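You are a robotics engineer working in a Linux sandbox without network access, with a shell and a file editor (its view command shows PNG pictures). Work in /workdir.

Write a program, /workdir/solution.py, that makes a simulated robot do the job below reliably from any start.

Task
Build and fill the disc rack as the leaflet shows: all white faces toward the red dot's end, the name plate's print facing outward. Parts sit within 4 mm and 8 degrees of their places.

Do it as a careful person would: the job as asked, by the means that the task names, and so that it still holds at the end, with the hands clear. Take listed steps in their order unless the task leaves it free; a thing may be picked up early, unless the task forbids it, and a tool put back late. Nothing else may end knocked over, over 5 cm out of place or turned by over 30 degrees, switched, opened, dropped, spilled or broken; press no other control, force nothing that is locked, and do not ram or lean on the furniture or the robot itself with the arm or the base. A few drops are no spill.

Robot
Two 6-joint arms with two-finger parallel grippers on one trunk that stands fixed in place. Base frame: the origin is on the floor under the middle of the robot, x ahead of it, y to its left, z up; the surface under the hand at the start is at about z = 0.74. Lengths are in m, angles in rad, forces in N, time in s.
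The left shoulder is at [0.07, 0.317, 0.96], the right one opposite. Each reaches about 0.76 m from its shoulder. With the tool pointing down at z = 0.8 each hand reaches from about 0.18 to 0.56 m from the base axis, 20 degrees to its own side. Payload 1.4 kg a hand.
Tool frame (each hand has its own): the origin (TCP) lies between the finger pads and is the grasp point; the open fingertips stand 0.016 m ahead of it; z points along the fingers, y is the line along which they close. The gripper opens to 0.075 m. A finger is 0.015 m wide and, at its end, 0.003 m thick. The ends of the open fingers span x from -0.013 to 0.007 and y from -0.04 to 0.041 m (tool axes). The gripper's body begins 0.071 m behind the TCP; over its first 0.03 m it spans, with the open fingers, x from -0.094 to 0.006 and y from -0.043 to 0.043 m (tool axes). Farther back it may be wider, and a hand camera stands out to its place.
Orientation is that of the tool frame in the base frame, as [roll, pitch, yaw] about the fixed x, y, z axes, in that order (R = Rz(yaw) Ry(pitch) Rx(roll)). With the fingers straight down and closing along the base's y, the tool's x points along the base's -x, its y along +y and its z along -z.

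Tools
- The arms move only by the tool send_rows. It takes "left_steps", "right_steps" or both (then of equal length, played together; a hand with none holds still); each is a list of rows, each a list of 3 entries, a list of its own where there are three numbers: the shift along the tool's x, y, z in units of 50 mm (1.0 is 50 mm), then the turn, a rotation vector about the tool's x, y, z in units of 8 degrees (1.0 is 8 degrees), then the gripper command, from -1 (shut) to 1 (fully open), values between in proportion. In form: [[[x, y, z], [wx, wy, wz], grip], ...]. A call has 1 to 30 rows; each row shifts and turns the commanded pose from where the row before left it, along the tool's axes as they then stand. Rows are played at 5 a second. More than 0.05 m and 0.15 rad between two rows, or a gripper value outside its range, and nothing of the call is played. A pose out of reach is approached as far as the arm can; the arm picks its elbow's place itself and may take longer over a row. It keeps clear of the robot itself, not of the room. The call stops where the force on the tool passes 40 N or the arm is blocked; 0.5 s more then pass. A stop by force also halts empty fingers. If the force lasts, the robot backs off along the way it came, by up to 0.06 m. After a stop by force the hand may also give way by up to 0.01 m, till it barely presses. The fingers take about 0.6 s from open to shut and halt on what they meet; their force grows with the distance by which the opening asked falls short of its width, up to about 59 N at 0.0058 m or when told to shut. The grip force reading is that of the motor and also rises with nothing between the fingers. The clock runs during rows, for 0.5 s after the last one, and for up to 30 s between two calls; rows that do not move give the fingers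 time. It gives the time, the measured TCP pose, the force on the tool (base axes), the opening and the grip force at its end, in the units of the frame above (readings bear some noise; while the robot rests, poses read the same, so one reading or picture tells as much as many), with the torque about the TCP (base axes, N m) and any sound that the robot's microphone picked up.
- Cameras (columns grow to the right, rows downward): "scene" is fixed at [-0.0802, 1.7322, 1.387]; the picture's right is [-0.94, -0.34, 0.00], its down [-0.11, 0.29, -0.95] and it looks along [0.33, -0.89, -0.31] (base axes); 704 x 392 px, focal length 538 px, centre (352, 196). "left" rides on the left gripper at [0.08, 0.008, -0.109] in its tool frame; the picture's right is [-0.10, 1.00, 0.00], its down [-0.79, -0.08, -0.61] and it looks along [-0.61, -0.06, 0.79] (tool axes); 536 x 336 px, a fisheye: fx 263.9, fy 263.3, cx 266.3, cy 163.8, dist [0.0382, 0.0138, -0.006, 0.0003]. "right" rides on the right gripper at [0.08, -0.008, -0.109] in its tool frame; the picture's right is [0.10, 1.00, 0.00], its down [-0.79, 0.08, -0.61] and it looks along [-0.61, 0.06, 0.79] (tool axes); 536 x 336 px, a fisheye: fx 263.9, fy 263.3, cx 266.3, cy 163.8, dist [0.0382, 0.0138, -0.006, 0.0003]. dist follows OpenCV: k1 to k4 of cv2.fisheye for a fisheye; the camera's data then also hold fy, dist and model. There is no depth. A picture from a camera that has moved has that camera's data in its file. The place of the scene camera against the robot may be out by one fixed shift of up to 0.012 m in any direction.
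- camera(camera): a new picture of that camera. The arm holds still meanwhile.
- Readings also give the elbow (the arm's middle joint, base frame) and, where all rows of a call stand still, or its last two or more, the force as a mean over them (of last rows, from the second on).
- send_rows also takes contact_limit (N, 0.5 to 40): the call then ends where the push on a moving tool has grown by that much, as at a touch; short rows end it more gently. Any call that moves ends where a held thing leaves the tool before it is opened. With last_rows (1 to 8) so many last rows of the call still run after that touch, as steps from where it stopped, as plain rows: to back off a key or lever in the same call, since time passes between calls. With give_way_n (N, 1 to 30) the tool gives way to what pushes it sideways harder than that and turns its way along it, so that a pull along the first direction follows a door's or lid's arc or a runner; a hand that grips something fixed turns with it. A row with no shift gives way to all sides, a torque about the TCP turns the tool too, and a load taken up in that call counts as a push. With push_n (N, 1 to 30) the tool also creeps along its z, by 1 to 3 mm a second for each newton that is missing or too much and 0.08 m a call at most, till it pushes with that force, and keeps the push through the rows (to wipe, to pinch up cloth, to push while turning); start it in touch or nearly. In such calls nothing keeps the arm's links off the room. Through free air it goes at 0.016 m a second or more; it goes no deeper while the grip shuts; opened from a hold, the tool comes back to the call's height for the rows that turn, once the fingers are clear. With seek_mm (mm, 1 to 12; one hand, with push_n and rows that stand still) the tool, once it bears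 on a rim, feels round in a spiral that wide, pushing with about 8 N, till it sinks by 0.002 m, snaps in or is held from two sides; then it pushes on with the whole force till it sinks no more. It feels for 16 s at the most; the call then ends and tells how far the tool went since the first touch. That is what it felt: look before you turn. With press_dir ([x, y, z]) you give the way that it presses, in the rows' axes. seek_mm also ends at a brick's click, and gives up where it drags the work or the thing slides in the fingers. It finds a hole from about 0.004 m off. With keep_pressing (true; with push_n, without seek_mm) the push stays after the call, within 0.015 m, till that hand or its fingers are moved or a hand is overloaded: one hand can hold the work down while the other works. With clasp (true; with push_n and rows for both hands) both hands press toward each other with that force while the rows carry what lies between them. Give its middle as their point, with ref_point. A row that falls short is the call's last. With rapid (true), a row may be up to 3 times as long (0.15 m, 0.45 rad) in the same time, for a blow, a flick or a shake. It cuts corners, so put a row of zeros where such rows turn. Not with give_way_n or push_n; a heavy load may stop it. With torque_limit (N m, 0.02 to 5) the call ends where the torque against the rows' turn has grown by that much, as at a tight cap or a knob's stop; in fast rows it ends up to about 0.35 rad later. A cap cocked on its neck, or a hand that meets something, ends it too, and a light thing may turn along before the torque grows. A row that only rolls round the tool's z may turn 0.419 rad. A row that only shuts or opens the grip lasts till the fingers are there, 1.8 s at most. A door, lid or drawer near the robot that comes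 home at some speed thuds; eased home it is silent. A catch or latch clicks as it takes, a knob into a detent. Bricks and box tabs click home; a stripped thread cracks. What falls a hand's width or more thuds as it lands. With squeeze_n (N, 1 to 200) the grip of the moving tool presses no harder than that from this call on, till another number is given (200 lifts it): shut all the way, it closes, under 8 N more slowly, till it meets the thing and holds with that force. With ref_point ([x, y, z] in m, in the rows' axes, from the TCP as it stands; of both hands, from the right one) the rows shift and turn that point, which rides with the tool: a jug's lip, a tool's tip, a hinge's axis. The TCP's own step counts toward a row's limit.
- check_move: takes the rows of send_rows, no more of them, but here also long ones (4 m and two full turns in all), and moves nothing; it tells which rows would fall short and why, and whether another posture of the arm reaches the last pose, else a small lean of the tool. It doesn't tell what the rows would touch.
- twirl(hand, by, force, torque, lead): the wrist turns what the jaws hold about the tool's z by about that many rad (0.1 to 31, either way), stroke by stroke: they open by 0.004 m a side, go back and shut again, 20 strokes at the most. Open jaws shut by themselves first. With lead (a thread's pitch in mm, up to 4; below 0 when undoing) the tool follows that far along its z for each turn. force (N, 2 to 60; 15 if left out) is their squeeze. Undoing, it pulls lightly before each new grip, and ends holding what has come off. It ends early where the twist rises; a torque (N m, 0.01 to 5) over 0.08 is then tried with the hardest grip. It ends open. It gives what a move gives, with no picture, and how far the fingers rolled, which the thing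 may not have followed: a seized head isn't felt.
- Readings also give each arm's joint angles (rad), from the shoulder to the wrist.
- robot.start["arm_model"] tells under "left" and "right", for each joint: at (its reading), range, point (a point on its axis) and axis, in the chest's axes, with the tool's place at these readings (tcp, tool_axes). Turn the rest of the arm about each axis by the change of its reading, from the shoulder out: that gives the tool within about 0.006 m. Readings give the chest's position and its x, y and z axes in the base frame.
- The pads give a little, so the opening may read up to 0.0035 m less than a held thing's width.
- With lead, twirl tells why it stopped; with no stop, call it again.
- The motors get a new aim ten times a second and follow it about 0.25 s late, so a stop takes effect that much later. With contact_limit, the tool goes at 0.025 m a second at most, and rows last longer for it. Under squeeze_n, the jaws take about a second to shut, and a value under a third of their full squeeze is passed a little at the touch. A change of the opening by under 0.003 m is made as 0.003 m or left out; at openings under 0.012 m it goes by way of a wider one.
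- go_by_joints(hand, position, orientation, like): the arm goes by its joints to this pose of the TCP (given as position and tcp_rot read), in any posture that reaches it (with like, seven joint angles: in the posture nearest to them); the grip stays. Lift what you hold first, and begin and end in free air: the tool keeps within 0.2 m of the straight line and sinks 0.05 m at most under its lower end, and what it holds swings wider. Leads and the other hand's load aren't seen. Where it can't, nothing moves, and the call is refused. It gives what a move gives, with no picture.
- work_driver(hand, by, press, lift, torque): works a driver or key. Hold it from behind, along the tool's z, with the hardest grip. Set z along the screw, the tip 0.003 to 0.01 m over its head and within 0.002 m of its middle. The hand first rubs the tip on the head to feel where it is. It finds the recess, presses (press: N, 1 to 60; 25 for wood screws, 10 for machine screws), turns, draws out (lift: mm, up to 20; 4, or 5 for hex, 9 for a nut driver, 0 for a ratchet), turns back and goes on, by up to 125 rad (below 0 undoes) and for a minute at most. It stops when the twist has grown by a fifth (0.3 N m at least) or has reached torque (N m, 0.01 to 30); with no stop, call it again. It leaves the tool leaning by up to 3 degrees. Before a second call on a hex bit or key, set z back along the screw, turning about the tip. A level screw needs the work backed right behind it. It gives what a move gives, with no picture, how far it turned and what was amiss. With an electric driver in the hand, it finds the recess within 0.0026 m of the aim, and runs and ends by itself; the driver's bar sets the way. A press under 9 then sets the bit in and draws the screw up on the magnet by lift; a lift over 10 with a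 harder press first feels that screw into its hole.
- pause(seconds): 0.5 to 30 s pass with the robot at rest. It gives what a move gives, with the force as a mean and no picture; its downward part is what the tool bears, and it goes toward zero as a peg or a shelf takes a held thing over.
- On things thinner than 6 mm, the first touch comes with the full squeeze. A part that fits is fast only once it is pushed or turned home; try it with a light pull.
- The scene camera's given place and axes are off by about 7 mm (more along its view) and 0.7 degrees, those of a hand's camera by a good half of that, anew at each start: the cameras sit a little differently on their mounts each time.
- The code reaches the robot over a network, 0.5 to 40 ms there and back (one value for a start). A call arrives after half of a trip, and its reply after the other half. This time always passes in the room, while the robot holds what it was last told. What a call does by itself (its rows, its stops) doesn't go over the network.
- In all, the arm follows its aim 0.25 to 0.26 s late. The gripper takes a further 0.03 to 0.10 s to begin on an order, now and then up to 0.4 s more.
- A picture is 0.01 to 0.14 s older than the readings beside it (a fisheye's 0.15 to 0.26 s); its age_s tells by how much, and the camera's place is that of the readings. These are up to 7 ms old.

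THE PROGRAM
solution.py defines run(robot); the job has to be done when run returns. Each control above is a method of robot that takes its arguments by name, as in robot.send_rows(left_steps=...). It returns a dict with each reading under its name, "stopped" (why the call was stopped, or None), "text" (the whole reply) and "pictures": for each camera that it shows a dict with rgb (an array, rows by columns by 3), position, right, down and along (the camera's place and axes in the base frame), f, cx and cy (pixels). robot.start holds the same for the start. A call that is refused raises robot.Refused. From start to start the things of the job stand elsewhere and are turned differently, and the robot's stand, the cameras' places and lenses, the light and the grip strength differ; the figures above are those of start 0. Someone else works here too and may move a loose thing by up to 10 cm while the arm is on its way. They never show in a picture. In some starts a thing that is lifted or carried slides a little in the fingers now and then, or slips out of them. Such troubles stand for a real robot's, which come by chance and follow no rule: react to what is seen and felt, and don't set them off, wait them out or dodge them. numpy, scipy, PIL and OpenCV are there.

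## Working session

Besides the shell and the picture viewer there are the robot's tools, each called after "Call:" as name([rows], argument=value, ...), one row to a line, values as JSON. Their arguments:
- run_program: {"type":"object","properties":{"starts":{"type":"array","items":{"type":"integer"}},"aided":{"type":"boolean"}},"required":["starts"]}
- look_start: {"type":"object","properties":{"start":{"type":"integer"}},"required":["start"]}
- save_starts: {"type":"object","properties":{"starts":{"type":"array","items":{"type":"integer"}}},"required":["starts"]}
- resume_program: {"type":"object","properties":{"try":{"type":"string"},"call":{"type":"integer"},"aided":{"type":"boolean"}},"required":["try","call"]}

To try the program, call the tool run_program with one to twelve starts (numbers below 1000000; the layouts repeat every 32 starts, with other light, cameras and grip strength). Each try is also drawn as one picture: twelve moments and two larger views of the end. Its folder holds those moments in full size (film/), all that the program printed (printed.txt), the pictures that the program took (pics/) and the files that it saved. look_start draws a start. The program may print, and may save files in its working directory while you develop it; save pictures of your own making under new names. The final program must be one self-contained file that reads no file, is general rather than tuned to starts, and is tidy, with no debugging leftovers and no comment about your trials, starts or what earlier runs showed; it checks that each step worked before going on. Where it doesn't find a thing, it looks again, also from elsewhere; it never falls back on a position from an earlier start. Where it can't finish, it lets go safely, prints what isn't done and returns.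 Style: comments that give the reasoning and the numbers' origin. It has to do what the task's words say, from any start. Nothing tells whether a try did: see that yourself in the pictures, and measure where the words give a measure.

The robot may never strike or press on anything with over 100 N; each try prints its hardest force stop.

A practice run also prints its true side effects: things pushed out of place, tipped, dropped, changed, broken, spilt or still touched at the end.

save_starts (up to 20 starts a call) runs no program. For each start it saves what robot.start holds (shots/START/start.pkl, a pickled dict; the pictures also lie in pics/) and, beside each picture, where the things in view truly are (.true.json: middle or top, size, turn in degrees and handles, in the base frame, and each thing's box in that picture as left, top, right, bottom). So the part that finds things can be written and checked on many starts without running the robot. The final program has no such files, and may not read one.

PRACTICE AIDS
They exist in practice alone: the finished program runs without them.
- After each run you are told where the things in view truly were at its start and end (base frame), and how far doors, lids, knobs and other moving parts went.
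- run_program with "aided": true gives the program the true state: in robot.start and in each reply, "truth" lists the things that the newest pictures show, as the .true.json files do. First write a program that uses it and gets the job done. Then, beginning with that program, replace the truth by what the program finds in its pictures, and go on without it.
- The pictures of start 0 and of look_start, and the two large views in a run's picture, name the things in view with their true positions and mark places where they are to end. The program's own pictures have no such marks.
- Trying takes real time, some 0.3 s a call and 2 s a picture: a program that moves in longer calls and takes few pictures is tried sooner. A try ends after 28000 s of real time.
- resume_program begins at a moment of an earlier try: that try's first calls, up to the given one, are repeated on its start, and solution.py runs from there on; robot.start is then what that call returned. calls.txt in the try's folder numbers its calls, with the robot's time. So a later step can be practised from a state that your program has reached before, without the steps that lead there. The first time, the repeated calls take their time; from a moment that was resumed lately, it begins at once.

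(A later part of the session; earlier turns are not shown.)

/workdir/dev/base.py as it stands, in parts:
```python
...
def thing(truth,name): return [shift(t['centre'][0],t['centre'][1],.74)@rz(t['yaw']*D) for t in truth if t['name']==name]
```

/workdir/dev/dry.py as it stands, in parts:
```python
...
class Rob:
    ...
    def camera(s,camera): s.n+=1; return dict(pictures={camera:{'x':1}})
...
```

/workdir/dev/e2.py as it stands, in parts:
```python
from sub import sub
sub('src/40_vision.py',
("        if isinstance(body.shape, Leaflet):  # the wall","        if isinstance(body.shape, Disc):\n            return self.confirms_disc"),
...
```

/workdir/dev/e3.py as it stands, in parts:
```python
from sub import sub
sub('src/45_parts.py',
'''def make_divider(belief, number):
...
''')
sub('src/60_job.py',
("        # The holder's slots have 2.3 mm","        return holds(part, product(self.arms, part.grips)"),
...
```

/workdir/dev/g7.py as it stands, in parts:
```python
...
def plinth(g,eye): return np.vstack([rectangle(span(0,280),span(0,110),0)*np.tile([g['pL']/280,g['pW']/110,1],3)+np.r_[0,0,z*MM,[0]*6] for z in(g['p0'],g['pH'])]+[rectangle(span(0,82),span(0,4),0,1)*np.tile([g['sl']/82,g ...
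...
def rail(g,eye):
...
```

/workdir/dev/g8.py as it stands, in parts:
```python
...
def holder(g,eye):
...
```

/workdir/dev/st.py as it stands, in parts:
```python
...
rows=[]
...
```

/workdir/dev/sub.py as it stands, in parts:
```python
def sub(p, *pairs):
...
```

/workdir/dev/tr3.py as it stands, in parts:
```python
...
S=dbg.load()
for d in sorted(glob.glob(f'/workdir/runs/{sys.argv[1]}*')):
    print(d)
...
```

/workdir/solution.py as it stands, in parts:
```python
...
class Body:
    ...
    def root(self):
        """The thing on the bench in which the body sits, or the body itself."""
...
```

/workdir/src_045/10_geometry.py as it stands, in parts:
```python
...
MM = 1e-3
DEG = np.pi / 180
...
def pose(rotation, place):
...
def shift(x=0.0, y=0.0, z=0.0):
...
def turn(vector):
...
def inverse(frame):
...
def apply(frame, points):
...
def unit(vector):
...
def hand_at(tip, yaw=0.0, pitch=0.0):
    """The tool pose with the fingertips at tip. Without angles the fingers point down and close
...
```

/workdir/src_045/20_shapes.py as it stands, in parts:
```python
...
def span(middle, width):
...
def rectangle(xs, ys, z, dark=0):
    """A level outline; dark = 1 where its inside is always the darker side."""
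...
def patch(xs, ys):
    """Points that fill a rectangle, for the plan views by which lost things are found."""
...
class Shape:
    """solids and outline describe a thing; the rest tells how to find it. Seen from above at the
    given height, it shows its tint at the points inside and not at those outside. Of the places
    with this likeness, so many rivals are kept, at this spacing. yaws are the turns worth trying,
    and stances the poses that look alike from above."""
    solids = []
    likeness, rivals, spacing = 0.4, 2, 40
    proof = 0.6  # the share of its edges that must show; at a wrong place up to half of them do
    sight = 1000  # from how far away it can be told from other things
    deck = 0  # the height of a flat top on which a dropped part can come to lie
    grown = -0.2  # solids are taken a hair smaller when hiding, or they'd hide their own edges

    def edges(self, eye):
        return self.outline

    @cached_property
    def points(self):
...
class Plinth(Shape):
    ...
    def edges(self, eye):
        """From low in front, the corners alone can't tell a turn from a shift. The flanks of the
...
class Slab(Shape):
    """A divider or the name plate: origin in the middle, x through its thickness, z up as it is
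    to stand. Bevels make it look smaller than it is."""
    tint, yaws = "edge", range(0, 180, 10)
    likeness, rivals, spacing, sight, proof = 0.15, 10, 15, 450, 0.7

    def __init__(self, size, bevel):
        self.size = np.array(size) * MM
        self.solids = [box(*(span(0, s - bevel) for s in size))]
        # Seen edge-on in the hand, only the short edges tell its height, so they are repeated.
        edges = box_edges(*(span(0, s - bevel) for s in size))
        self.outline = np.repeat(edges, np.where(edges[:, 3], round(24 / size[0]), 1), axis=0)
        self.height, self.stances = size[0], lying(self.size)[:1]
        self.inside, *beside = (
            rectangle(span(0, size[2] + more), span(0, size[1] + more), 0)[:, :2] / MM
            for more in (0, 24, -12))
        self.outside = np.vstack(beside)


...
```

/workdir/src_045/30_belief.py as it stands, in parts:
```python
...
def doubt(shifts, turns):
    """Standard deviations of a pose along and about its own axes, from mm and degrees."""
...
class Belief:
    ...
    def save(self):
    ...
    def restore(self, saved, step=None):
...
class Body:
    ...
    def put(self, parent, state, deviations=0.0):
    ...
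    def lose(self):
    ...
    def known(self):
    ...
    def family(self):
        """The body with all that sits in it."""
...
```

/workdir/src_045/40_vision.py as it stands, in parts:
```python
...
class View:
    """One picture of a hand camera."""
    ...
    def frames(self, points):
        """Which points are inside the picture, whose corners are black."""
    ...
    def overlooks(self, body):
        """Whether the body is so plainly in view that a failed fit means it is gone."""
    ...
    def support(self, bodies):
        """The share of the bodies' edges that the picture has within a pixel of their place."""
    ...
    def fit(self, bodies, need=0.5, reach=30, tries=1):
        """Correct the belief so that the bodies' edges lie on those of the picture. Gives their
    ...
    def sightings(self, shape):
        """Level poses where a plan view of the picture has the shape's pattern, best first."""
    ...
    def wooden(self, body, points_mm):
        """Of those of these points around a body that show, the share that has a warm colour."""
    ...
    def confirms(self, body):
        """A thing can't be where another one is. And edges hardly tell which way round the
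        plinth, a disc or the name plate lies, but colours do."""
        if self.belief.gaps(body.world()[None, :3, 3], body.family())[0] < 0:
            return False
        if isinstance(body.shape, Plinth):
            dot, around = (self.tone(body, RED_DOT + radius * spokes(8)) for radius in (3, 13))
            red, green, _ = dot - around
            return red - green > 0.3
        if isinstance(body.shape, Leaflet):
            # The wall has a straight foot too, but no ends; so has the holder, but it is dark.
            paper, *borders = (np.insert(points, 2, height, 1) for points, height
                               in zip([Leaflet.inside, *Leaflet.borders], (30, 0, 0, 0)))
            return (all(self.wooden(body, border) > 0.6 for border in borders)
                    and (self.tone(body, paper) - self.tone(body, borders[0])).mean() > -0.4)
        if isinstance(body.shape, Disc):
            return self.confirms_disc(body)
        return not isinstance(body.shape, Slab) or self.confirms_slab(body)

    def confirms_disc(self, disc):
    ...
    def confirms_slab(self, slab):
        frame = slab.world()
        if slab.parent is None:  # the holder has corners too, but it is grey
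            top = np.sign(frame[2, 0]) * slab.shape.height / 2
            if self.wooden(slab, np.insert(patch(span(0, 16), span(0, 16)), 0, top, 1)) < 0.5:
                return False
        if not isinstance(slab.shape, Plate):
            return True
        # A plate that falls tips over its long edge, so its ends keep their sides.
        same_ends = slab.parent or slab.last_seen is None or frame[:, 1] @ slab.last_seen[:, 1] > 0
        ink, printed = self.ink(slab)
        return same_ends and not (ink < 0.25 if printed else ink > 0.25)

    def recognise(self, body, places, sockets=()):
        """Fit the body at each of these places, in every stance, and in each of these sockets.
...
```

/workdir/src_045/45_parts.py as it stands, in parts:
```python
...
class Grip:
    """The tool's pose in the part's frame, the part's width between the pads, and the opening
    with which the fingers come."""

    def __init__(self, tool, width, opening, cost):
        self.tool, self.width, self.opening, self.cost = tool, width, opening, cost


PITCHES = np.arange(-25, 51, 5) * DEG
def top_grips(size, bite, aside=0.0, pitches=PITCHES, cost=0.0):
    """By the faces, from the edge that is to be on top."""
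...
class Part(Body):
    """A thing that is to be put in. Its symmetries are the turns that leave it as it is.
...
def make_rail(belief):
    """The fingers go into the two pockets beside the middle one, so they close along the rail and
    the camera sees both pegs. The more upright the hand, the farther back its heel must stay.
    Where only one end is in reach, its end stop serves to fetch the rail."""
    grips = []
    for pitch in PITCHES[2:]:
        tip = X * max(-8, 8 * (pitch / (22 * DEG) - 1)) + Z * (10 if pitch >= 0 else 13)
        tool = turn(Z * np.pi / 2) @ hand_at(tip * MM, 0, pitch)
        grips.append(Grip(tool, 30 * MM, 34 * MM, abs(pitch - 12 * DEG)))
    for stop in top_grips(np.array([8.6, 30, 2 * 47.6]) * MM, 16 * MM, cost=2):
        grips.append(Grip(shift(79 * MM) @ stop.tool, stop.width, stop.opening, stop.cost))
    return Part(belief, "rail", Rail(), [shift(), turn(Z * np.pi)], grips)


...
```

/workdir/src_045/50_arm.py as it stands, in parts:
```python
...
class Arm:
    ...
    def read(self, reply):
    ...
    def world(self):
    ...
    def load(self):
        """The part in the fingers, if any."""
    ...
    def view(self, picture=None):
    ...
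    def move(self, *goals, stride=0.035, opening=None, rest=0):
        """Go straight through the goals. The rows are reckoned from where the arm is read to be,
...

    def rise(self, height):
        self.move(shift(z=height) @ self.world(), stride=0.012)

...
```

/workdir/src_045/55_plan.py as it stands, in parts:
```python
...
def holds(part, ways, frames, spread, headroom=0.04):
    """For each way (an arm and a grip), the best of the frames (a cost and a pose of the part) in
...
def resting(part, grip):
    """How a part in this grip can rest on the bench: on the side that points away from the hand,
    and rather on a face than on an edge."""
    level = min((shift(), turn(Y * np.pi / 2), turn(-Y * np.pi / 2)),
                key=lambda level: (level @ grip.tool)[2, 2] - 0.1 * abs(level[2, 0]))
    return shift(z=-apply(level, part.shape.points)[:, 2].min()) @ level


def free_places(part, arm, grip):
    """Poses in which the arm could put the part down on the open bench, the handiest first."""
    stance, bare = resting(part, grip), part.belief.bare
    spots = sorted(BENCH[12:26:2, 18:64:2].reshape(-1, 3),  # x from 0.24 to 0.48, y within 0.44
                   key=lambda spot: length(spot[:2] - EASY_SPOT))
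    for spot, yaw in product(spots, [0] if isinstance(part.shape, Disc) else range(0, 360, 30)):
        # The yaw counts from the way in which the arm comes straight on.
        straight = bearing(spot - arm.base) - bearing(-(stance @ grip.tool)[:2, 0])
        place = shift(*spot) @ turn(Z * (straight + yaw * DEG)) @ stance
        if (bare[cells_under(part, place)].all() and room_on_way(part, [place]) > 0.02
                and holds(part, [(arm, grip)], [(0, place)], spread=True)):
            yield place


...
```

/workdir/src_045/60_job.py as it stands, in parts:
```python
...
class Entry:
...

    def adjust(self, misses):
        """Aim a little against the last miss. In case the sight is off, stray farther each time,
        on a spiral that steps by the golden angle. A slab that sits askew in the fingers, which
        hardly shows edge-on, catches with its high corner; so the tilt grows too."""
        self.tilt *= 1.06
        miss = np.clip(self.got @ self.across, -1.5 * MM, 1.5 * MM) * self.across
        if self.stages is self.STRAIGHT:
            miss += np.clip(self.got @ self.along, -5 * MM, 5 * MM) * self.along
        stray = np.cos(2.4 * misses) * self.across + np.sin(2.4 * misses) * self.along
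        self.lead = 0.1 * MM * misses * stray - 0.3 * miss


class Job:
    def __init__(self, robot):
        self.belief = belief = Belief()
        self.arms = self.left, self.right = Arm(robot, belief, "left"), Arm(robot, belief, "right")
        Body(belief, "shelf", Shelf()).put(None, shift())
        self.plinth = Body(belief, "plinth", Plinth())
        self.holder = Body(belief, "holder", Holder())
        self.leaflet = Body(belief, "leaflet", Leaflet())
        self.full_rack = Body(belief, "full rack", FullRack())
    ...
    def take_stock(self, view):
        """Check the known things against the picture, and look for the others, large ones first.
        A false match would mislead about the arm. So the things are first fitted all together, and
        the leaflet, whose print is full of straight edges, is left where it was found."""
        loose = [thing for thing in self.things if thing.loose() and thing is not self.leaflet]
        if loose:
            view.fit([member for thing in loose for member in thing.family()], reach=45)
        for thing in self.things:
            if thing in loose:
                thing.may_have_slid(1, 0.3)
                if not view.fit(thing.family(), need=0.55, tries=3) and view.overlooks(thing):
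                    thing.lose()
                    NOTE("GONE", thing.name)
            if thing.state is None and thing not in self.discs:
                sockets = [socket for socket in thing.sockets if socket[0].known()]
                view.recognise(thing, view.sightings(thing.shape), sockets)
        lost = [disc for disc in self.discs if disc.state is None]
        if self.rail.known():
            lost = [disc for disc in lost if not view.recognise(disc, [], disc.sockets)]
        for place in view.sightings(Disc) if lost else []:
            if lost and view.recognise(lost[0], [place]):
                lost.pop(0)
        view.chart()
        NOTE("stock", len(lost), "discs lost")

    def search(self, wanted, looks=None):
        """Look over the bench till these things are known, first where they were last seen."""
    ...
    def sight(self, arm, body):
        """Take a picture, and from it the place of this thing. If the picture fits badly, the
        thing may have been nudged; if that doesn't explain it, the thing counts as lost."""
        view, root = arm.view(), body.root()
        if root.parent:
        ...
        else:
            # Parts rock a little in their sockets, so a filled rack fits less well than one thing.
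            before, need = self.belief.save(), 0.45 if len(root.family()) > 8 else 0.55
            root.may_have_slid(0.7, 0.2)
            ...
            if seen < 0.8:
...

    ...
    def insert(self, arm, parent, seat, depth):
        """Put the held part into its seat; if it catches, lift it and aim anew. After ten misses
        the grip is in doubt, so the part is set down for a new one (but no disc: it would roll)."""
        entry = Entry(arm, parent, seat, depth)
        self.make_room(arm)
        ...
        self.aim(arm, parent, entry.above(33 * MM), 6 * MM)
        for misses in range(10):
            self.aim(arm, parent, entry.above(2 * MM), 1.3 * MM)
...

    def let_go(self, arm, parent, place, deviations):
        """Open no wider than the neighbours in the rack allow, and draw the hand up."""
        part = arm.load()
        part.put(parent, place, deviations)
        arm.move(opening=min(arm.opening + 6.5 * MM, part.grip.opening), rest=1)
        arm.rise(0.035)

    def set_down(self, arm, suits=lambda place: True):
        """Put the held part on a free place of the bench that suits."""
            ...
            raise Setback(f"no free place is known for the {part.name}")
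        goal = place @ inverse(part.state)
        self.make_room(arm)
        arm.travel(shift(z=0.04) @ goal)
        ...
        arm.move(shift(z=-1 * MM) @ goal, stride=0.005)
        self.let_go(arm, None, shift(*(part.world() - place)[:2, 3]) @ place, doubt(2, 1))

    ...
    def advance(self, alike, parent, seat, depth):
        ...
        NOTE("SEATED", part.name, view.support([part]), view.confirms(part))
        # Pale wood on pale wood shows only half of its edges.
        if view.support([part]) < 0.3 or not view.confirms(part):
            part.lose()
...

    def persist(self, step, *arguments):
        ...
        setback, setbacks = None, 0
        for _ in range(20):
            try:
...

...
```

View /workdir/v/m.png

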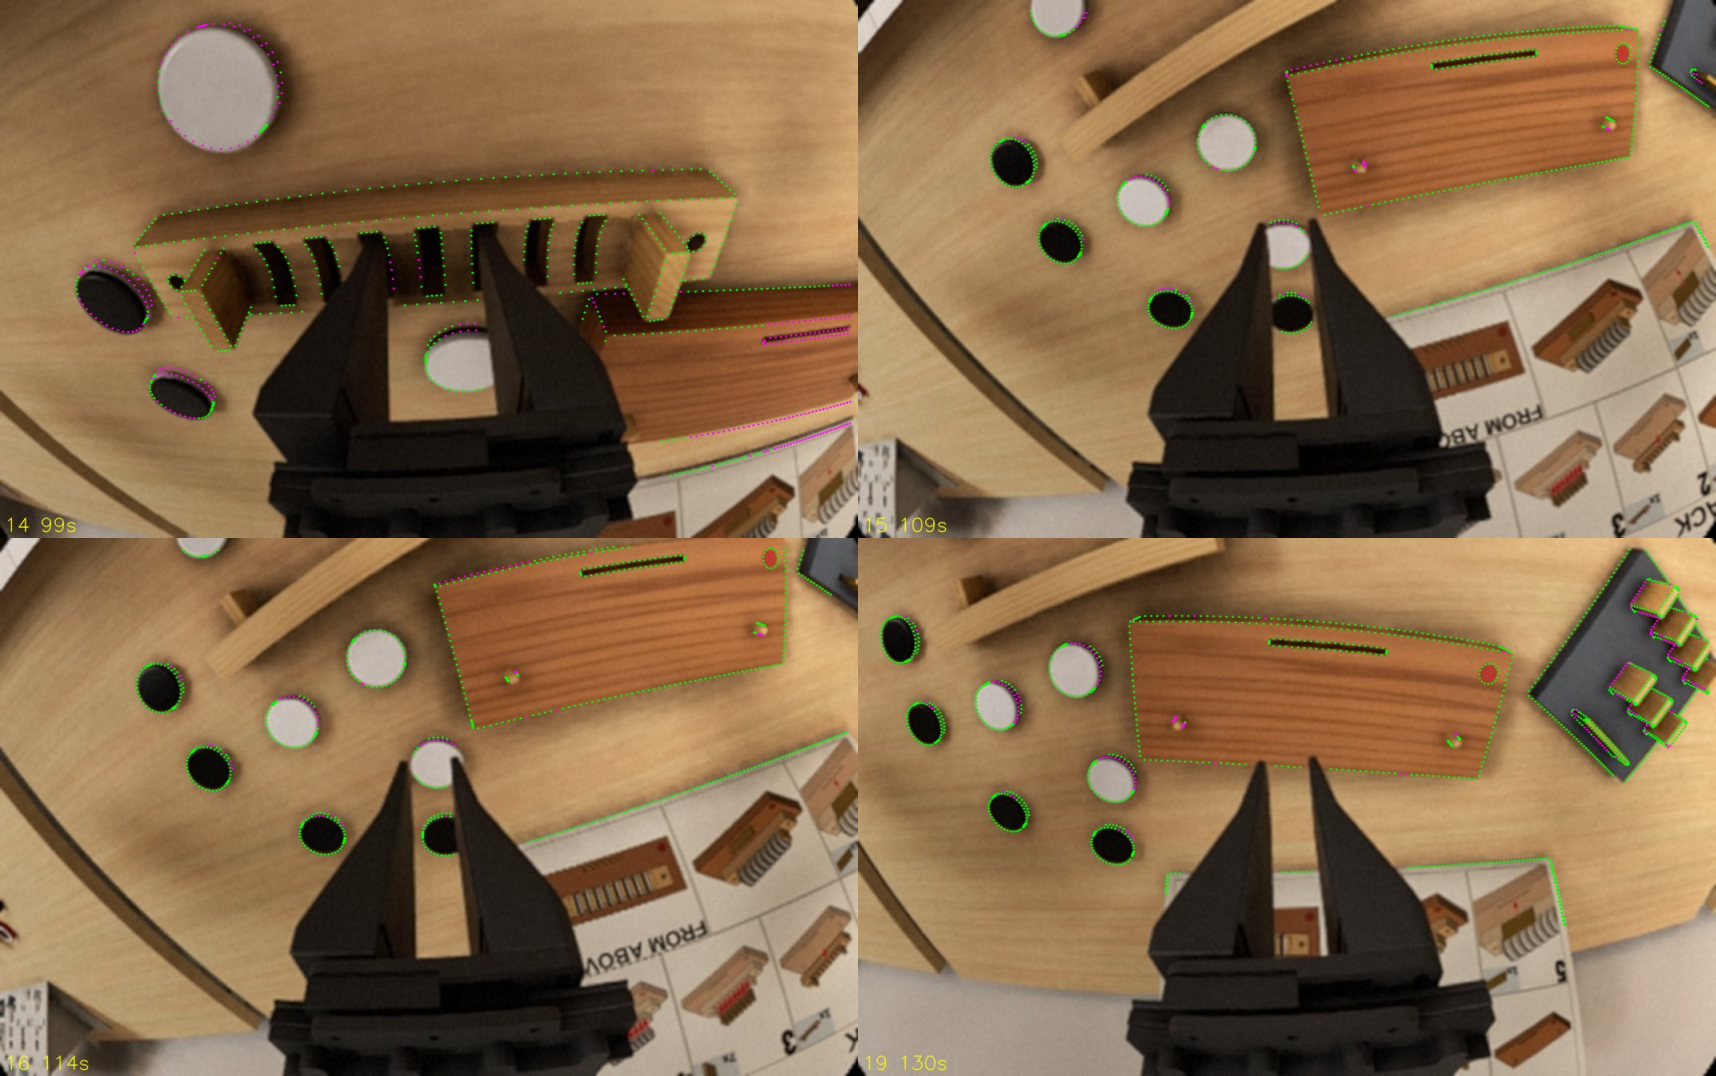

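```bash
cd /workdir && sed -n 150,203p src/20_shapes.py; grep -n "def hand_at" -A10 src/10_geometry.py; grep -n "FINGERTIP" src/*.py | head -3; sed -n 1,40p solution.py; grep -h "slipped" runs/0[2-4]*/printed.txt | sed 's/ no\. [0-9]//' | sort | uniq -c; sed -n 48,52p runs/046_start538/moves.txt >/dev/null; grep -E " c(49|50|51) " runs/046_start538/moves.txt
```

```text
POCKETS = PITCH * np.arange(-3, 4)
GAPS = PITCH * np.arange(-3.5, 4)


def pocket_edges(x):
    """A pocket is 9 by 31 mm; the ribs beside it are hollowed to cradle a disc."""
    ys = np.linspace(-13.5, 13.5, 9)
    zs = 41.5 - np.sqrt(22.5 ** 2 - ys ** 2)
    ribs = [curve(np.c_[0 * ys + x + s * 4.5, ys, zs], X * s) for s in (-1, 1)]
    ends = [line((x - 4.5, s * 15.5, 24), (x + 4.5, s * 15.5, 24), Y * s) for s in (-1, 1)]
    return np.vstack(ribs + ends)


class Rail(Shape):
    """Two side walls with the pockets between them; each end has a peg hole and an end stop."""
    solids = ([box(span(0, 235.5), span(s * 17.6, 4.2), (0, 23.7)) for s in (-1, 1)]
              + [box(span(s * 96, 43.5), span(0, 39.5), (0, 23.7)) for s in (-1, 1)]
              + [box(span(s * 79, 8.6), span(0, 30), (23, 47.6)) for s in (-1, 1)])
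    outline = np.vstack([box_edges(span(0, 235.5), span(0, 39.5), (0.2, 23.7))]
                        + [box_edges(span(s * 79, 8.6), span(0, 30), (22, 47.6)) for s in (-1, 1)]
                        + [circle((s * 104, 0, 24), 4.7, dark=1, count=10) for s in (-1, 1)]
                        + [pocket_edges(x) for x in POCKETS])
    solids.append(box(span(0, 148), span(0, 31), (0, 18.5)))  # the ribs, taken as one
    tint, height, yaws = "shade", 20, range(0, 180, 4)
    inside = np.vstack([patch(span(x, 4), span(0, 24)) for x in POCKETS])
    outside = np.vstack([patch(span(x, 4), span(0, 24)) for x in GAPS[1:-1]])
    stances = [shift()]
    likeness, rivals, spacing = 0.25, 4, 15


DIVIDER_HOMES = [(x, y, 27) for y in (-52.5, 13.5) for x in (-54, -18, 18, 54)][:7]
PLATE_HOME = (0, 67.5, 21)


class Holder(Shape):
    """The dark block in which the dividers and the name plate stand at first."""
    solids = [box(span(0, 160), span(0, 165), (0, 16))]
    tint, height, yaws = "slate", 14, range(0, 90, 6)
    inside, outside = patch(span(0, 156), span(0, 156)), surround(82, 82)
    stances = [turn(Z * quarter * np.pi / 2) for quarter in range(4)]
    deck = 16
    pockets = ([rectangle(span(x, 10.3), span(y, 32.5), 16, dark=1) for x, y, _ in DIVIDER_HOMES]
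               + [rectangle(span(0, 82.4), span(PLATE_HOME[1], 6.4), 16, dark=1)])

    def edges(self, eye):
        return np.vstack([silhouette(rectangle(span(0, 160), span(0, 165), z, dark=1), facing, eye)
                          for z, facing in ((0, -1), (16, 1))] + self.pockets)


def lying(size):
    """The poses of a flat part, thin along its x, that lies on either face."""
    return [shift(z=size[0] / 2) @ turn(Y * side * np.pi / 2) for side in (-1, 1)]


84:def hand_at(tip, yaw=0.0, pitch=0.0):
85-    """The tool pose with the fingertips at tip. Without angles the fingers point down and close
86-    along y; pitch swings them toward +x about the closing line."""
87-    return shift(*tip) @ turn(Z * yaw) @ turn(Y * (np.pi - pitch)) @ shift(*-FINGERTIP)
88-
89-
90-def apart(tool, other):
91-    """How far the fingertips of two tool poses are apart, as one length. The way in which they
92-    close counts fully, as it needs to be the most exact; a degree counts as a millimetre."""
93-    step = inverse(tool @ shift(*FINGERTIP)) @ other @ shift(*FINGERTIP)
94-    return max(length(step[:3, 3] * (0.6, 1, 0.5)), length(turn_of(step)) * MM / DEG)
src/10_geometry.py:81:FINGERTIP = np.array([2.5, 0, 16]) * MM
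src/10_geometry.py:87:    return shift(*tip) @ turn(Z * yaw) @ turn(Y * (np.pi - pitch)) @ shift(*-FINGERTIP)
src/10_geometry.py:93:    step = inverse(tool @ shift(*FINGERTIP)) @ other @ shift(*FINGERTIP)
"""Build and fill the disc rack in the leaflet's order: rail, dividers, discs, name plate.

The parts fit with about a millimetre of play, while the arms' readings are out by several
millimetres and degrees. So every grasp and every insertion is aimed through the hand camera:
edge models of the parts are fitted to the picture, and one Kalman filter turns these fits into
the places of the parts and the errors of the arms. The last millimetre is found by touch.

Poses are 4 x 4 matrices. Lengths are in metres and angles in radians, unless written with MM
or DEG. The parts' sizes were measured in hand camera pictures.
"""
from functools import cached_property
from itertools import compress, islice, product
from types import SimpleNamespace

import cv2
import numpy as np
from scipy.spatial import ConvexHull
from scipy.spatial.transform import Rotation

MM = 1e-3
DEG = np.pi / 180
TABLE = 0.74  # height of the bench, from the robot's description
FOCUS = 264  # pixels a radian in the hand cameras, likewise
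X, Y, Z = np.eye(3)


class Setback(Exception):
    """A step did not work out; the text says what was seen or felt."""


# ---------------------------------------------------------------------------------------------
# Poses
# ---------------------------------------------------------------------------------------------

def pose(rotation, place):
    matrix = np.eye(4)
    matrix[:3, :3], matrix[:3, 3] = rotation, place
    return matrix


      4 Trying again, as the name plate has slipped out of the fingers.
      5 Trying again, as the rail has slipped out of the fingers.
102.1 c49 left 3 {} [320.4 115.2 764.7] [-32.8  34.7  98.   46.5  -1.5 -25.2] [ 0.7 -1.8  1.4] 30.0
103.4 c50 left 4 {} [321.  115.8 801.9] [-32.6  29.4  96.1  53.5  -1.4 -25. ] [ 1.6 -1.4 -5.5] 30.0
105.5 c51 left 13 {} [402.1 182.9 838.8] [-18.7  34.3  78.6  66.2  -1.9  -9.1] [-1.3  0.7  0.8] 0.0
```

```bash
cd /workdir/dev && head -13 st.py > st2.py && cat >> st2.py <<'E'
        if m[1]=='C': att['c']=g
for name,sel in (('first',lambda r:r['n']==1),('2',lambda r:r['n']==2),('3-4',lambda r:2<r['n']<5),('5-7',lambda r:5<=r['n']<8),('8+',lambda r:r['n']>=8)):
    R=[r for r in rows if sel(r)]; a=np.array([r['a'][0] for r in R]); ok=np.array([r['c'] is not None for r in R])
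    if len(R): print(name,len(R),'ok %.2f sd %.2f centred %.2f ok|centred %.2f ok|off %.2f'%(ok.mean(),a.std(),(abs(a)<.5).mean(),ok[abs(a)<.5].mean(),ok[abs(a)>=.5].mean()))
# next across error against the lead that was set and the last error
P=[]
for p,r in zip(rows,rows[1:]):
    if r['n']==p['n']+1 and r['n']<=10:
        k=p['n']-1; last=(p['b'] if p['b'] is not None else p['a'])[0]
        P.append((r['a'][0],0.1*k*np.cos(2.4*k),p['a'][0],np.clip(last,-1.5,1.5)))
P=np.array(P); c=np.linalg.lstsq(P[:,1:],P[:,0],rcond=None)[0]; print(len(P),'coef stray, lastA, last used',c.round(2),'resid',(P[:,0]-P[:,1:]@c).std())
C=[r for r in rows if abs(r['a'][0])<.5 and r['b'] is not None]
for lo,hi in((2.6,3),(3,3.4),(3.4,3.8),(3.8,4.2),(4.2,9)):
    R=[r for r in C if lo<=-r['a'][2]<hi]; print('depth',lo,hi,len(R),'%.2f'%np.mean([r['c'] is not None for r in R]))
for lo,hi in((-9,2),(2,3),(3,4),(4,5),(5,9)):
    R=[r for r in C if lo<=r['a'][1]<hi]; print('along',lo,hi,len(R),'%.2f'%np.mean([r['c'] is not None for r in R]))
E
sed -n 12,15p st.py; python3 - <<'E'
s=open('/workdir/dev/st.py').read().split("for name,sel")[0]
t=open('/workdir/dev/st2.py').read(); open('/workdir/dev/st2.py','w').write(s+"for name,sel"+t.split("for name,sel")[1])
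E
python3 st2.py 25 46
```

```text
        if m[1]=='R' or m[1]=='C' and att['b'] is None: att['a']=g; continue
        if m[1]=='B': att['b']=g
        if m[1]=='C': att['c']=g
for name,sel in (('first',lambda r:r['n']==1),('2-4',lambda r:1<r['n']<5),('5+',lambda r:r['n']>=5)):
first 463 ok 0.62 sd 0.78 centred 0.54 ok|centred 0.87 ok|off 0.32
2 178 ok 0.49 sd 0.82 centred 0.42 ok|centred 0.88 ok|off 0.22
3-4 143 ok 0.44 sd 0.75 centred 0.39 ok|centred 0.79 ok|off 0.22
5-7 55 ok 0.36 sd 0.87 centred 0.36 ok|centred 0.65 ok|off 0.20
8+ 19 ok 0.42 sd 0.94 centred 0.47 ok|centred 0.67 ok|off 0.20
389 coef stray, lastA, last used [ 0.73  0.05 -0.34] resid 0.7673231267148741
depth 2.6 3 61 0.69
depth 3 3.4 106 0.73
depth 3.4 3.8 71 0.87
depth 3.8 4.2 48 0.96
depth 4.2 9 121 0.98
along -9 2 59 1.00
along 2 3 99 0.99
along 3 4 124 0.87
along 4 5 83 0.64
along 5 9 42 0.67
```

```bash
cd /workdir/dev && cat > st3.py <<'E'
import glob,re,numpy as np,sys
P=[]
for d in sorted(glob.glob('/workdir/runs/0*/log.txt')):
    if not 25<=int(d[14:17])<=46: continue
    aim=None
    for l in open(d):
        m=re.search(r' aim rail \[([^\]]*)\]',l)
        if m: aim=np.array(m[1].split(),float)
        m=re.search(r' A divider no. \d \[([^\]]*)\] \[([^\]]*)\]',l)
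        if m:
            g=np.array(m[1].split(),float); r=np.array(m[2].split(),float)
            P.append(np.r_[g[0]*np.sign(r[0]),aim])
P=np.array(P); c=np.linalg.lstsq(np.c_[P[:,1:],np.ones(len(P))],P[:,0],rcond=None)[0]
print(len(P),c.round(2),P.std(0).round(2),(P[:,0]-np.c_[P[:,1:],np.ones(len(P))]@c).std())
for lo,hi in((0,.3),(.3,.6),(.6,1),(1,9)):
    s=(abs(P[:,2])>=lo)&(abs(P[:,2])<hi); print(lo,hi,s.sum(),P[s,0].std().round(2),(abs(P[s,0])<.5).mean().round(2))
E
python3 st3.py; sed -n 1,25p dry.py; cat ../runs/045_start540/pics/508_right.json | cut -c1-500
```

```text
974 [ 0.02 -0.08  0.    0.21 -0.   -0.11 -0.04] [0.78 0.83 0.61 0.77 0.3  0.51 0.3 ] 0.7752422148795615
0 0.3 279 0.72 0.56
0.3 0.6 293 0.78 0.53
0.6 1 292 0.85 0.49
1 9 110 0.72 0.5
"""kinematic dry run of the job on saved layouts: perfect arms, no pictures"""
from dbg import *
import traceback
S=load(); from sol import *
V='-v' in sys.argv
KD=pickle.load(open('/workdir/dev/discs.pkl','rb'))
LF={18:(.712,-.155,-136),4:(.741,.248,-89),6:(.65,.17,-89),7:(.65,.175,-87),8:(.62,.14,-92),9:(.553,.247,-82),10:(.629,.188,-97),11:(.732,.287,-89),13:(.758,.069,-94),17:(.64,.06,-88),20:(.731,.177,-84),3:(.691,.252,-88)}
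LF.update({int(k.split('start')[1])%32:(v[0]/1e3,v[1]/1e3,v[2]) for k,v in pickle.load(open('/workdir/dev/leaf.pkl','rb')).items()})
LAST=[0]
S.NOTE=lambda *a:(LAST.__setitem__(0,a) or V and a[0]=='dragged' or V and a[0]=='PLAN' or a[0] in('DRAG','RELAY','PULL') or a[0]=='PLAN' and (max(a[3],a[5])>1.5 or a[4]=='right')) and print('   ',*[brief(S,x) if getattr(x,'shape',0)==(4,4) else np.round(x,2) if not isinstance(x,str) else x for x in a])
class Rob:
    Refused=ValueError
    def __init__(s,d):
        s.start=d; s.d=dict(d); s.T={h:pose(Rotation.from_euler('xyz',d[h+'_tcp_rot']).as_matrix(),d[h+'_position']) for h in('left','right')}; s.w={'left':0,'right':0}; s.t=0; s.n=0; s.worst={}
    def camera(s,camera): s.n+=1; return dict(pictures={camera:{'x':1}})
    def send_rows(s,**k):
        for h in s.T:
            rows=k.get(h+'_steps',[]); assert len(rows)<=30
            for p,w,g in rows:
                assert np.isfinite([p,w]).all() and length(p)<=1 and length(w)*8*DEG<=.15 and -1<=g<=1
                s.T[h]=s.T[h]@shift(*np.array(p)*.05)@turn(np.array(w)*8*DEG); s.t+=.2
                o=(g+1)/2*.075; s.w[h]*=o<s.w[h]; s.d[h+'_opening']=max(o,s.w[h])
            s.d[h+'_position']=s.T[h][:3,3]; s.d[h+'_tcp_rot']=Rotation.from_matrix(s.T[h][:3,:3]).as_euler('xyz')
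        s.t+=.5; return dict(s.d,stopped=None,text="")
class FV(View):
{"position": [0.2934, -0.0724, 0.9292], "right": [-0.7894, 0.6126, -0.0397], "down": [0.3817, 0.5406, 0.7496], "along": [0.4807, 0.5766, -0.6606], "f": 263.9, "cx": 266.3, "cy": 163.8, "fy": 263.3, "dist": [0.0382, 0.0138, -0.006, 0.0003], "model": "fisheye", "age_s": 0.193}
```

```bash
cd /workdir && cat > /tmp/p.py <<'E'
import sys; sys.path.insert(0,'/workdir/dev')
from sub import sub
sub('src/20_shapes.py',
'''    likeness, rivals, spacing = 0.25, 4, 15

''','''    likeness, rivals, spacing = 0.25, 4, 15


class TippedRail(Shape):
    """How to find a rail that has fallen on its side: by the rim of its upper side wall."""
    tint, height, yaws = "edge", 39.5, range(0, 180, 2)
    inside, *beside = (rectangle(span(0, 235.5 + more), span(0, 23.7 + more), 0)[:, :2] / MM
                       for more in (0, 40, -14))
    outside = np.vstack(beside)
    stances = [shift(z=19.75 * MM) @ turn(X * side * np.pi / 2) @ shift(z=-11.85 * MM)
               for side in (-1, 1)]
    likeness, rivals, spacing = 0.15, 8, 15

''')
sub('src/45_parts.py',
'''    with which the fingers come."""

    def __init__(self, tool, width, opening, cost):
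        self.tool, self.width, self.opening, self.cost = tool, width, opening, cost
''','''    with which the fingers come. cant is the part's pose when let go, from the one it rests in."""

    def __init__(self, tool, width, opening, cost, cant=shift()):
        self.tool, self.width, self.opening, self.cost, self.cant = tool, width, opening, cost, cant
''',
'''    Where only one end is in reach, its end stop serves to fetch the rail."""
''','''    Where only one end is in reach, its end stop serves to fetch the rail.

    A rail on its side is taken by the upper wall. No wrist can turn it by a full quarter, so it is
    let go on its long edge at 45 degrees: from under 58 (tangent 20 / 12.5) it falls upright."""
''',
'''    return Part(belief, "rail",''','''    cant = shift(y=-19.75 * MM) @ turn(X * 45 * DEG) @ shift(y=19.75 * MM)
    for wall in top_grips(np.array([23.7, 235.5, 39.5]) * MM, 13 * MM, pitches=PITCHES[:11]):
        tool = pose(np.c_[Z, X, Y], Z * 11.85 * MM) @ wall.tool
        grips.append(Grip(tool, wall.width, wall.opening, wall.cost, cant))
    return Part(belief, "rail",''')
sub('src/55_plan.py',
'''key=lambda level: (level @ grip.tool)[2, 2] - 0.1''','''key=lambda level: (level @ grip.cant @ grip.tool)[2, 2] - 0.1''',
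'''holds(part, [(arm, grip)], [(0, place)], spread=True)''','''holds(part, [(arm, grip)], [(0, place @ grip.cant)], spread=True)''')
sub('src/40_vision.py',
'''            top = np.sign(frame[2, 0]) * slab.shape.height / 2
            if self.wooden(slab, np.insert(patch(span(0, 16), span(0, 16)), 0, top, 1)) < 0.5:
''','''            face = np.sign((inverse(frame) @ self.camera.world())[0, 3]) * slab.shape.height / 2
            if self.wooden(slab, np.insert(patch(span(0, 16), span(0, 16)), 0, face, 1)) < 0.5:
''')
sub('src/60_job.py',
('''    def adjust(self, misses):''','''class Job:'''),
'''    def adjust(self, misses):
        """In case the sight is off, stray farther after each miss, on a spiral that steps by the
        golden angle. A slab that sits askew in the fingers, which hardly shows edge-on, catches
        with its high corner; so its tilt grows. Other parts are aimed a little against the miss."""
        self.tilt *= 1.035
        stray = np.cos(2.4 * misses) * self.across + np.sin(2.4 * misses) * self.along
        self.lead = 0.06 * MM * misses * stray
        if self.stages is self.STRAIGHT:
            for axis, most in ((self.across, 1.5 * MM), (self.along, 5 * MM)):
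                self.lead -= 0.3 * np.clip(self.got @ axis, -most, most) * axis


''',
'''                view.recognise(thing, view.sightings(thing.shape), sockets)
''','''                places = view.sightings(thing.shape)
                if thing is self.rail and thing.fallen:
                    places += [place @ stance for place in view.sightings(TippedRail)
                               for stance in TippedRail.stances]
                view.recognise(thing, places, sockets)
''',
'''lift it and aim anew. After ten misses
        the grip is in doubt, so the part is set down for a new one (but no disc: it would roll)."""
''','''lift it and aim anew. The arm's scatter
        is as wide as the play, so half of all attempts miss. After 16 misses the grip is in doubt,
        and the part is set down for a new one (but no disc: it would roll)."""
''',
'for misses in range(10):','for misses in range(16):',
'''        """Open no wider than the neighbours in the rack allow, and draw the hand up."""
''','''        """Open no wider than the neighbours in the rack allow, and slide the pads up and off."""
''',
'''part.grip.opening), rest=1)
        arm.rise(0.035)
''','''part.grip.opening), rest=1)
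        closing = arm.world()[:3, 1]
        arm.rise(0.035, up=unit(Z - closing * closing[2]))
''',
'''        goal = place @ inverse(part.state)
''','''        goal = place @ part.grip.cant @ inverse(part.state)
''',
'''shift(*(part.world() - place)[:2, 3]) @ place''','''shift(*(arm.world() - goal)[:2, 3]) @ place''',
'for _ in range(20):','for _ in range(16):')
sub('src/50_arm.py',
'''    def rise(self, height):
        self.move(shift(z=height) @ self.world(), stride=0.012)''','''    def rise(self, height, up=Z):
        self.move(shift(*up * height) @ self.world(), stride=0.012)''')
E
python3 /tmp/p.py; grep -n "^def shift" -A3 src/10_geometry.py; cd dev; cat > tip.py <<'E'
import sys,pickle,time,numpy as np,dbg
S=dbg.load(); from sol import *
S.NOTE=lambda *a:None
for n in map(int,sys.argv[2:]):
    arm,pic=pickle.load(open(f'/workdir/runs/{sys.argv[1]}/ov/{n:03d}.pkl','rb'))
    job=arm.belief.job; v=View(arm.camera,pic); v.fit([arm.hand])
    fits=[]; f0=View.fit
    def f(s,b,*a,**k):
        r=f0(s,b,*a,**dict(k,need=0.1) if b[0] is job.rail else k)
        if b[0] is job.rail:
            fits.append((round(r,2),*(apply(job.rail.world(),np.array([0,0,.024]))[:2]*1e3).round().astype(int).tolist())); r*=r>=k['need']
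        return r
    View.fit=f
    if job.rail.known(): job.rail.lose()
    job.rail.fallen=True
    t=time.time(); job.take_stock(v); View.fit=f0
    print(n,'%.1fs'%(time.time()-t),job.rail.known() and (apply(job.rail.world(),np.array([0,0,.024])).round(3),job.rail.world()[:3,2].round(2)),[tuple(map(float,x)) for x in sorted(fits)[::-1][:4]])
E
python3 tip.py 046_start538 15 16 17 18 19 20 21 22 26 27 28
```

```text
41:def shift(x=0.0, y=0.0, z=0.0):
42-    return pose(np.eye(3), (x, y, z))
43-
44-
15 4.1s (array([0.323, 0.148, 0.762]), array([-0.99, -0.1 , -0.03])) [(0.82, 323.0, 148.0), (0.82, 323.0, 148.0), (0.71, 346.0, 164.0), (0.7, 343.0, 170.0)]
16 4.1s (array([0.322, 0.15 , 0.764]), array([-0.99, -0.1 ,  0.03])) [(0.8, 322.0, 150.0), (0.75, 345.0, 160.0), (0.7, 325.0, 126.0), (0.62, 481.0, 290.0)]
17 4.2s (array([0.323, 0.148, 0.762]), array([-0.99, -0.1 , -0.01])) [(0.82, 323.0, 148.0), (0.81, 322.0, 153.0), (0.78, 323.0, 150.0), (0.74, 325.0, 125.0)]
18 3.9s (array([0.322, 0.15 , 0.765]), array([-0.99, -0.1 ,  0.03])) [(0.8, 322.0, 150.0), (0.73, 345.0, 164.0), (0.68, 325.0, 118.0), (0.61, 350.0, 116.0)]
19 4.7s (array([0.319, 0.174, 0.764]), array([-0.99, -0.11,  0.05])) [(0.81, 319.0, 174.0), (0.79, 323.0, 143.0), (0.78, 322.0, 154.0), (0.78, 322.0, 154.0)]
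20 4.2s False [(0.59, 316.0, -299.0), (0.59, 312.0, -294.0), (0.58, 382.0, -297.0), (0.58, 381.0, -296.0)]
21 4.2s (array([0.323, 0.14 , 0.763]), array([-0.99, -0.1 , -0.  ])) [(0.74, 323.0, 140.0), (0.63, 458.0, 294.0), (0.63, 457.0, 294.0), (0.62, 362.0, -275.0)]
22 4.0s (array([0.322, 0.139, 0.764]), array([-0.99, -0.1 , -0.  ])) [(0.79, 323.0, 139.0), (0.78, 323.0, 139.0), (0.78, 323.0, 139.0), (0.72, 343.0, 182.0)]
26 5.3s (array([0.323, 0.139, 0.762]), array([-0.99, -0.1 ,  0.01])) [(0.8, 324.0, 139.0), (0.8, 324.0, 139.0), (0.79, 324.0, 139.0), (0.69, 351.0, 142.0)]
27 4.6s (array([0.323, 0.137, 0.762]), array([-0.99, -0.1 , -0.01])) [(0.78, 323.0, 137.0), (0.78, 323.0, 137.0), (0.67, 666.0, -338.0), (0.66, 351.0, 139.0)]
28 4.3s (array([0.782, 0.598, 0.759]), array([ 0.45, -0.89, -0.01])) [(0.93, 782.0, 598.0), (0.91, 747.0, 116.0), (0.7, 731.0, 125.0), (0.58, 735.0, 97.0)]
```

```bash
cd /workdir && cat > /tmp/p.py <<'E'
import sys; sys.path.insert(0,'/workdir/dev')
from sub import sub
sub('src/20_shapes.py','''    likeness, rivals, spacing = 0.15, 8, 15
''','''    likeness, rivals, spacing, sight, proof = 0.15, 8, 15, 450, 0.72
''')
sub('src/40_vision.py',
'''        if isinstance(body.shape, Disc):
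            return self.confirms_disc(body)
''','''        if isinstance(body.shape, Rail) and body.world()[2, 2] < 0.5:
            # Without both of its ends, a rail on its side is like any two long lines.
            ends = apply(body.world(), body.shape.solids[0].corners)
            return (self.frames(ends).all() and self.overlooks(body)
                    and self.support([body]) > TippedRail.proof)
        if isinstance(body.shape, Disc):
            return self.confirms_disc(body)
''')
E
python3 /tmp/p.py; cd dev; nproc; python3 tip.py 046_start538 $(seq 15 41) | cut -c1-82 | awk '{ if ($3=="False") printf "%s:no ", $1; else print "\n"$0}' ; echo; for r in 046_start540 046_start526 046_start513 046_start523 $(ls ../runs | grep -E '^03[78]' | head -8); do (python3 tip.py $r 3 4 5 | cut -c1-75 | sed "s/^/$r /; s/array//g" | grep -v False) & done; wait
```

```text
2
15:no 16:no 17:no 18:no 19:no 20:no 21:no 22:no 23:no 24:no 25:no 
26 5.7s (array([0.323, 0.139, 0.762]), array([-0.99, -0.1 ,  0.01])) [(0.8, 324.0,
27:no 28:no 29:no 30:no 31:no 32:no 33:no 34:no 35:no 36:no 37:no 38:no 39:no 40:no 41:no 
046_start513 4 83.5s (([0.277, 0.291, 0.766]), ([0.04, 0.03, 1.  ])) [(0.73, 2
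046_start526 4 102.3s (([0.296, 0.271, 0.766]), ([-0.02,  0.01,  1.  ])) [(0.7
037_start348 3 118.0s (([ 0.511, -0.137,  0.792]), ([-0.01, -0.  ,  1.  ])) [(
037_start348 4 120.3s (([ 0.511, -0.137,  0.792]), ([-0.01,  0.  ,  1.  ])) [(
037_start348 5 68.3s (([ 0.511, -0.137,  0.792]), ([-0.01,  0.  ,  1.  ])) [(0
038_start434 3 110.7s (([ 0.434, -0.043,  0.764]), ([-0.,  0.,  1.])) [(0.82, 
038_start434 4 159.9s (([ 0.44 , -0.043,  0.766]), ([0.  , 0.01, 1.  ])) [(0.8
038_start434 5 52.2s (([ 0.443, -0.042,  0.764]), ([-0.,  0.,  1.])) [(0.97, 1
038_start370 3 104.5s (([ 0.434, -0.042,  0.765]), ([0., 0., 1.])) [(0.87, 437
038_start370 4 166.9s (([ 0.441, -0.042,  0.765]), ([-0.,  0.,  1.])) [(0.89, 
038_start370 5 55.3s (([ 0.443, -0.041,  0.764]), ([-0.01,  0.01,  1.  ])) [(0
038_start402 3 112.2s (([ 0.434, -0.043,  0.764]), ([ 0.01, -0.  ,  1.  ])) [(
038_start402 4 161.8s (([ 0.442, -0.043,  0.763]), ([-0.  ,  0.02,  1.  ])) [(
038_start402 5 50.8s (([ 0.443, -0.042,  0.765]), ([-0.  ,  0.01,  1.  ])) [(0
046_start523 3 125.4s (([0.407, 0.292, 0.764]), ([-0.11,  0.05,  0.99])) [(0.9
046_start523 4 154.6s (([0.408, 0.294, 0.764]), ([-0.  , -0.01,  1.  ])) [(0.8
```

```bash
cd /workdir && cat > /tmp/p.py <<'E'
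import sys; sys.path.insert(0,'/workdir/dev')
from sub import sub
sub('src/40_vision.py',
('''            # Without both of its ends''','''        if isinstance(body.shape, Disc):
            return self.confirms_disc'''),
'''            # Unless nearly all of it shows, a rail on its side is like any two long lines.
            return self.overlooks(body) and self.support([body]) > TippedRail.proof
''')
E
python3 /tmp/p.py; cd dev; (python3 tip.py 046_start538 $(seq 15 41) | cut -c1-82 | awk '{ if ($3!="False") print $0}') &
cd /workdir/dev; cat > stand.py <<'E'
"""standing divider in pictures of a final-build run: rebuild a belief from the camera data"""
import sys,pickle,json,glob,time,numpy as np,cv2,dbg
S=dbg.load(); from sol import *
S.NOTE=lambda *a:None
d=glob.glob(f'/workdir/runs/{sys.argv[1]}*')[0]
def setup(n):
    arm,_=pickle.load(open(f'/workdir/runs/{sys.argv[2]}/ov/{int(sys.argv[3]):03d}.pkl','rb')); job=arm.belief.job
    f=glob.glob(f'{d}/pics/{n:03d}_*.png')[0]; pic=json.load(open(f[:-3]+'json')); pic['rgb']=cv2.imread(f)[:,:,::-1]
    arm=job.left if 'left' in f else job.right; other=job.right if arm is job.left else job.left
    for k in range(int(sys.argv[3]),0,-1):
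        a,p=pickle.load(open(f'/workdir/runs/{sys.argv[2]}/ov/{k:03d}.pkl','rb'))
        if a.name==arm.name: break
    cam=lambda p:pose(Rotation.from_matrix(np.c_[p['right'],p['down'],p['along']]).as_matrix(),p['position'])
    for A,T in((arm,cam(pic)@inverse(cam(p))@a.reading),(other,hand_at(other.base+(0.24,0.1*other.side,0),20*DEG*other.side))):
        A.read({A.name+'_tcp_rot':Rotation.from_matrix(T[:3,:3]).as_euler('xyz'),A.name+'_position':T[:3,3],A.name+'_opening':0.027 if n==508 else 0.015})
    return job,arm,View(arm.camera,pic)
true=shift(.363,0,.761)@turn(Z*134*DEG)
for n in map(int,sys.argv[4:]):
    job,arm,v=setup(n); dv=job.dividers[6]
    if n!=508: v.fit(job.plinth.family()+job.holder.family(),reach=45)
    dv.put(None,true,doubt(2,1)); s=v.fit([dv],need=.05,tries=3); e=(dv.world()-true)[:3,3]*1e3
    out=[]
    for dx,dy in((-.04,.03),(-.03,.07),(-.07,.05)):
        b=job.belief.save(); dv.put(None,shift(dx,dy)@true,doubt(2,1)); out.append(round(float(v.fit([dv],need=.05,tries=3)),2)); job.belief.restore(b)
    print(n,arm.name,'%.2f'%s,e.round(1),v.overlooks(dv),v.confirms(dv),'empty:',out)
E
python3 stand.py 045_start540 046_start540 131 508 511 516 520 524 529 532 535 539 542 546 551 555 558 562; wait
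```

```text
508 right 0.49 [-0.5 -0.9  2.5] True True empty: [0.0, 0.0, 0.0]
511 right 0.55 [-0.8 -0.7 -0.3] True True empty: [0.0, 0.0, 0.0]
516 left 0.69 [-0.6 -0.4  0.4] True True empty: [0.0, 0.0, 0.0]
520 right 0.63 [-0.4 -0.7 -0.1] True True empty: [0.0, 0.0, 0.0]
524 left 0.65 [-0.5 -0.1  0.7] True True empty: [0.0, 0.0, 0.0]
529 right 0.62 [-0.7 -0.6 -0. ] True True empty: [0.0, 0.0, 0.0]
532 right 0.66 [-0.7 -0.7  0.4] True True empty: [0.0, 0.0, 0.0]
535 right 0.00 [0. 0. 0.] False False empty: [0.0, 0.0, 0.0]
539 left 0.00 [0. 0. 0.] False False empty: [0.0, 0.07, 0.0]
542 left 0.70 [-0.5  0.   1.2] True True empty: [0.0, 0.0, 0.0]
546 right 0.00 [0. 0. 0.] False False empty: [0.0, 0.0, 0.0]
551 left 0.68 [-1.   0.3 -0.6] False False empty: [0.0, 0.0, 0.0]
555 right 0.66 [-0.6 -1.   0.8] True True empty: [0.0, 0.0, 0.0]
558 right 0.00 [0. 0. 0.] False False empty: [0.0, 0.0, 0.0]
562 left 0.00 [0. 0. 0.] False False empty: [0.0, 0.0, 0.0]
22 4.7s (array([0.322, 0.139, 0.764]), array([-0.99, -0.1 , -0.  ])) [(0.79, 323.0
26 5.6s (array([0.323, 0.139, 0.762]), array([-0.99, -0.1 ,  0.01])) [(0.8, 324.0,
```

```bash
cd /workdir && cat > /tmp/p.py <<'E'
import sys; sys.path.insert(0,'/workdir/dev')
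from sub import sub
sub('src/20_shapes.py',
'''    sight = 1000  # from''','''    recall = 0.55  # the share that will do at a place where it is known to be
    sight = 1000  # from''',
'''    likeness, rivals, spacing, sight, proof = 0.15, 10, 15, 450, 0.7
''','''    likeness, rivals, spacing, sight, proof = 0.15, 10, 15, 450, 0.7
    recall = 0.3  # pale wood on pale wood shows only half of its edges, and the bare bench none
''')
sub('src/60_job.py',
'''                if not view.fit(thing.family(), need=0.55, tries=3) and view.overlooks(thing):
''','''                seen = view.fit(thing.family(), need=thing.shape.recall, tries=3)
                if not seen and view.overlooks(thing):
''',
'0.45 if len(root.family()) > 8 else 0.55','0.45 if len(root.family()) > 8 else root.shape.recall',
'''        # Pale wood on pale wood shows only half of its edges.
        if view.support([part]) < 0.3 or''','''        if view.support([part]) < Slab.recall or''')
E
python3 /tmp/p.py; cat > exp/only_rail.py <<'E'
_install = Job.install
def _inst(self, parts, *a, **k):
    if parts is self.dividers: raise KeyError("stop after rail")
    _install(self, parts, *a, **k)
Job.install = _inst
_find = Job.find
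def _fi(self, *w):
    try: _find(self, *w)
    except Setback as s:
        if 'no picture' in str(s): raise KeyError(str(s))
        raise
Job.find = _fi
E
cat > /tmp/r.py <<'E'
_b = Job.build
def _bb(self):
    self.rail.fallen = True; _b(self)
Job.build = _bb
E
./build.sh && cat exp/only_rail.py /tmp/r.py >> solution.py
```

```text
2103 solution.py
```

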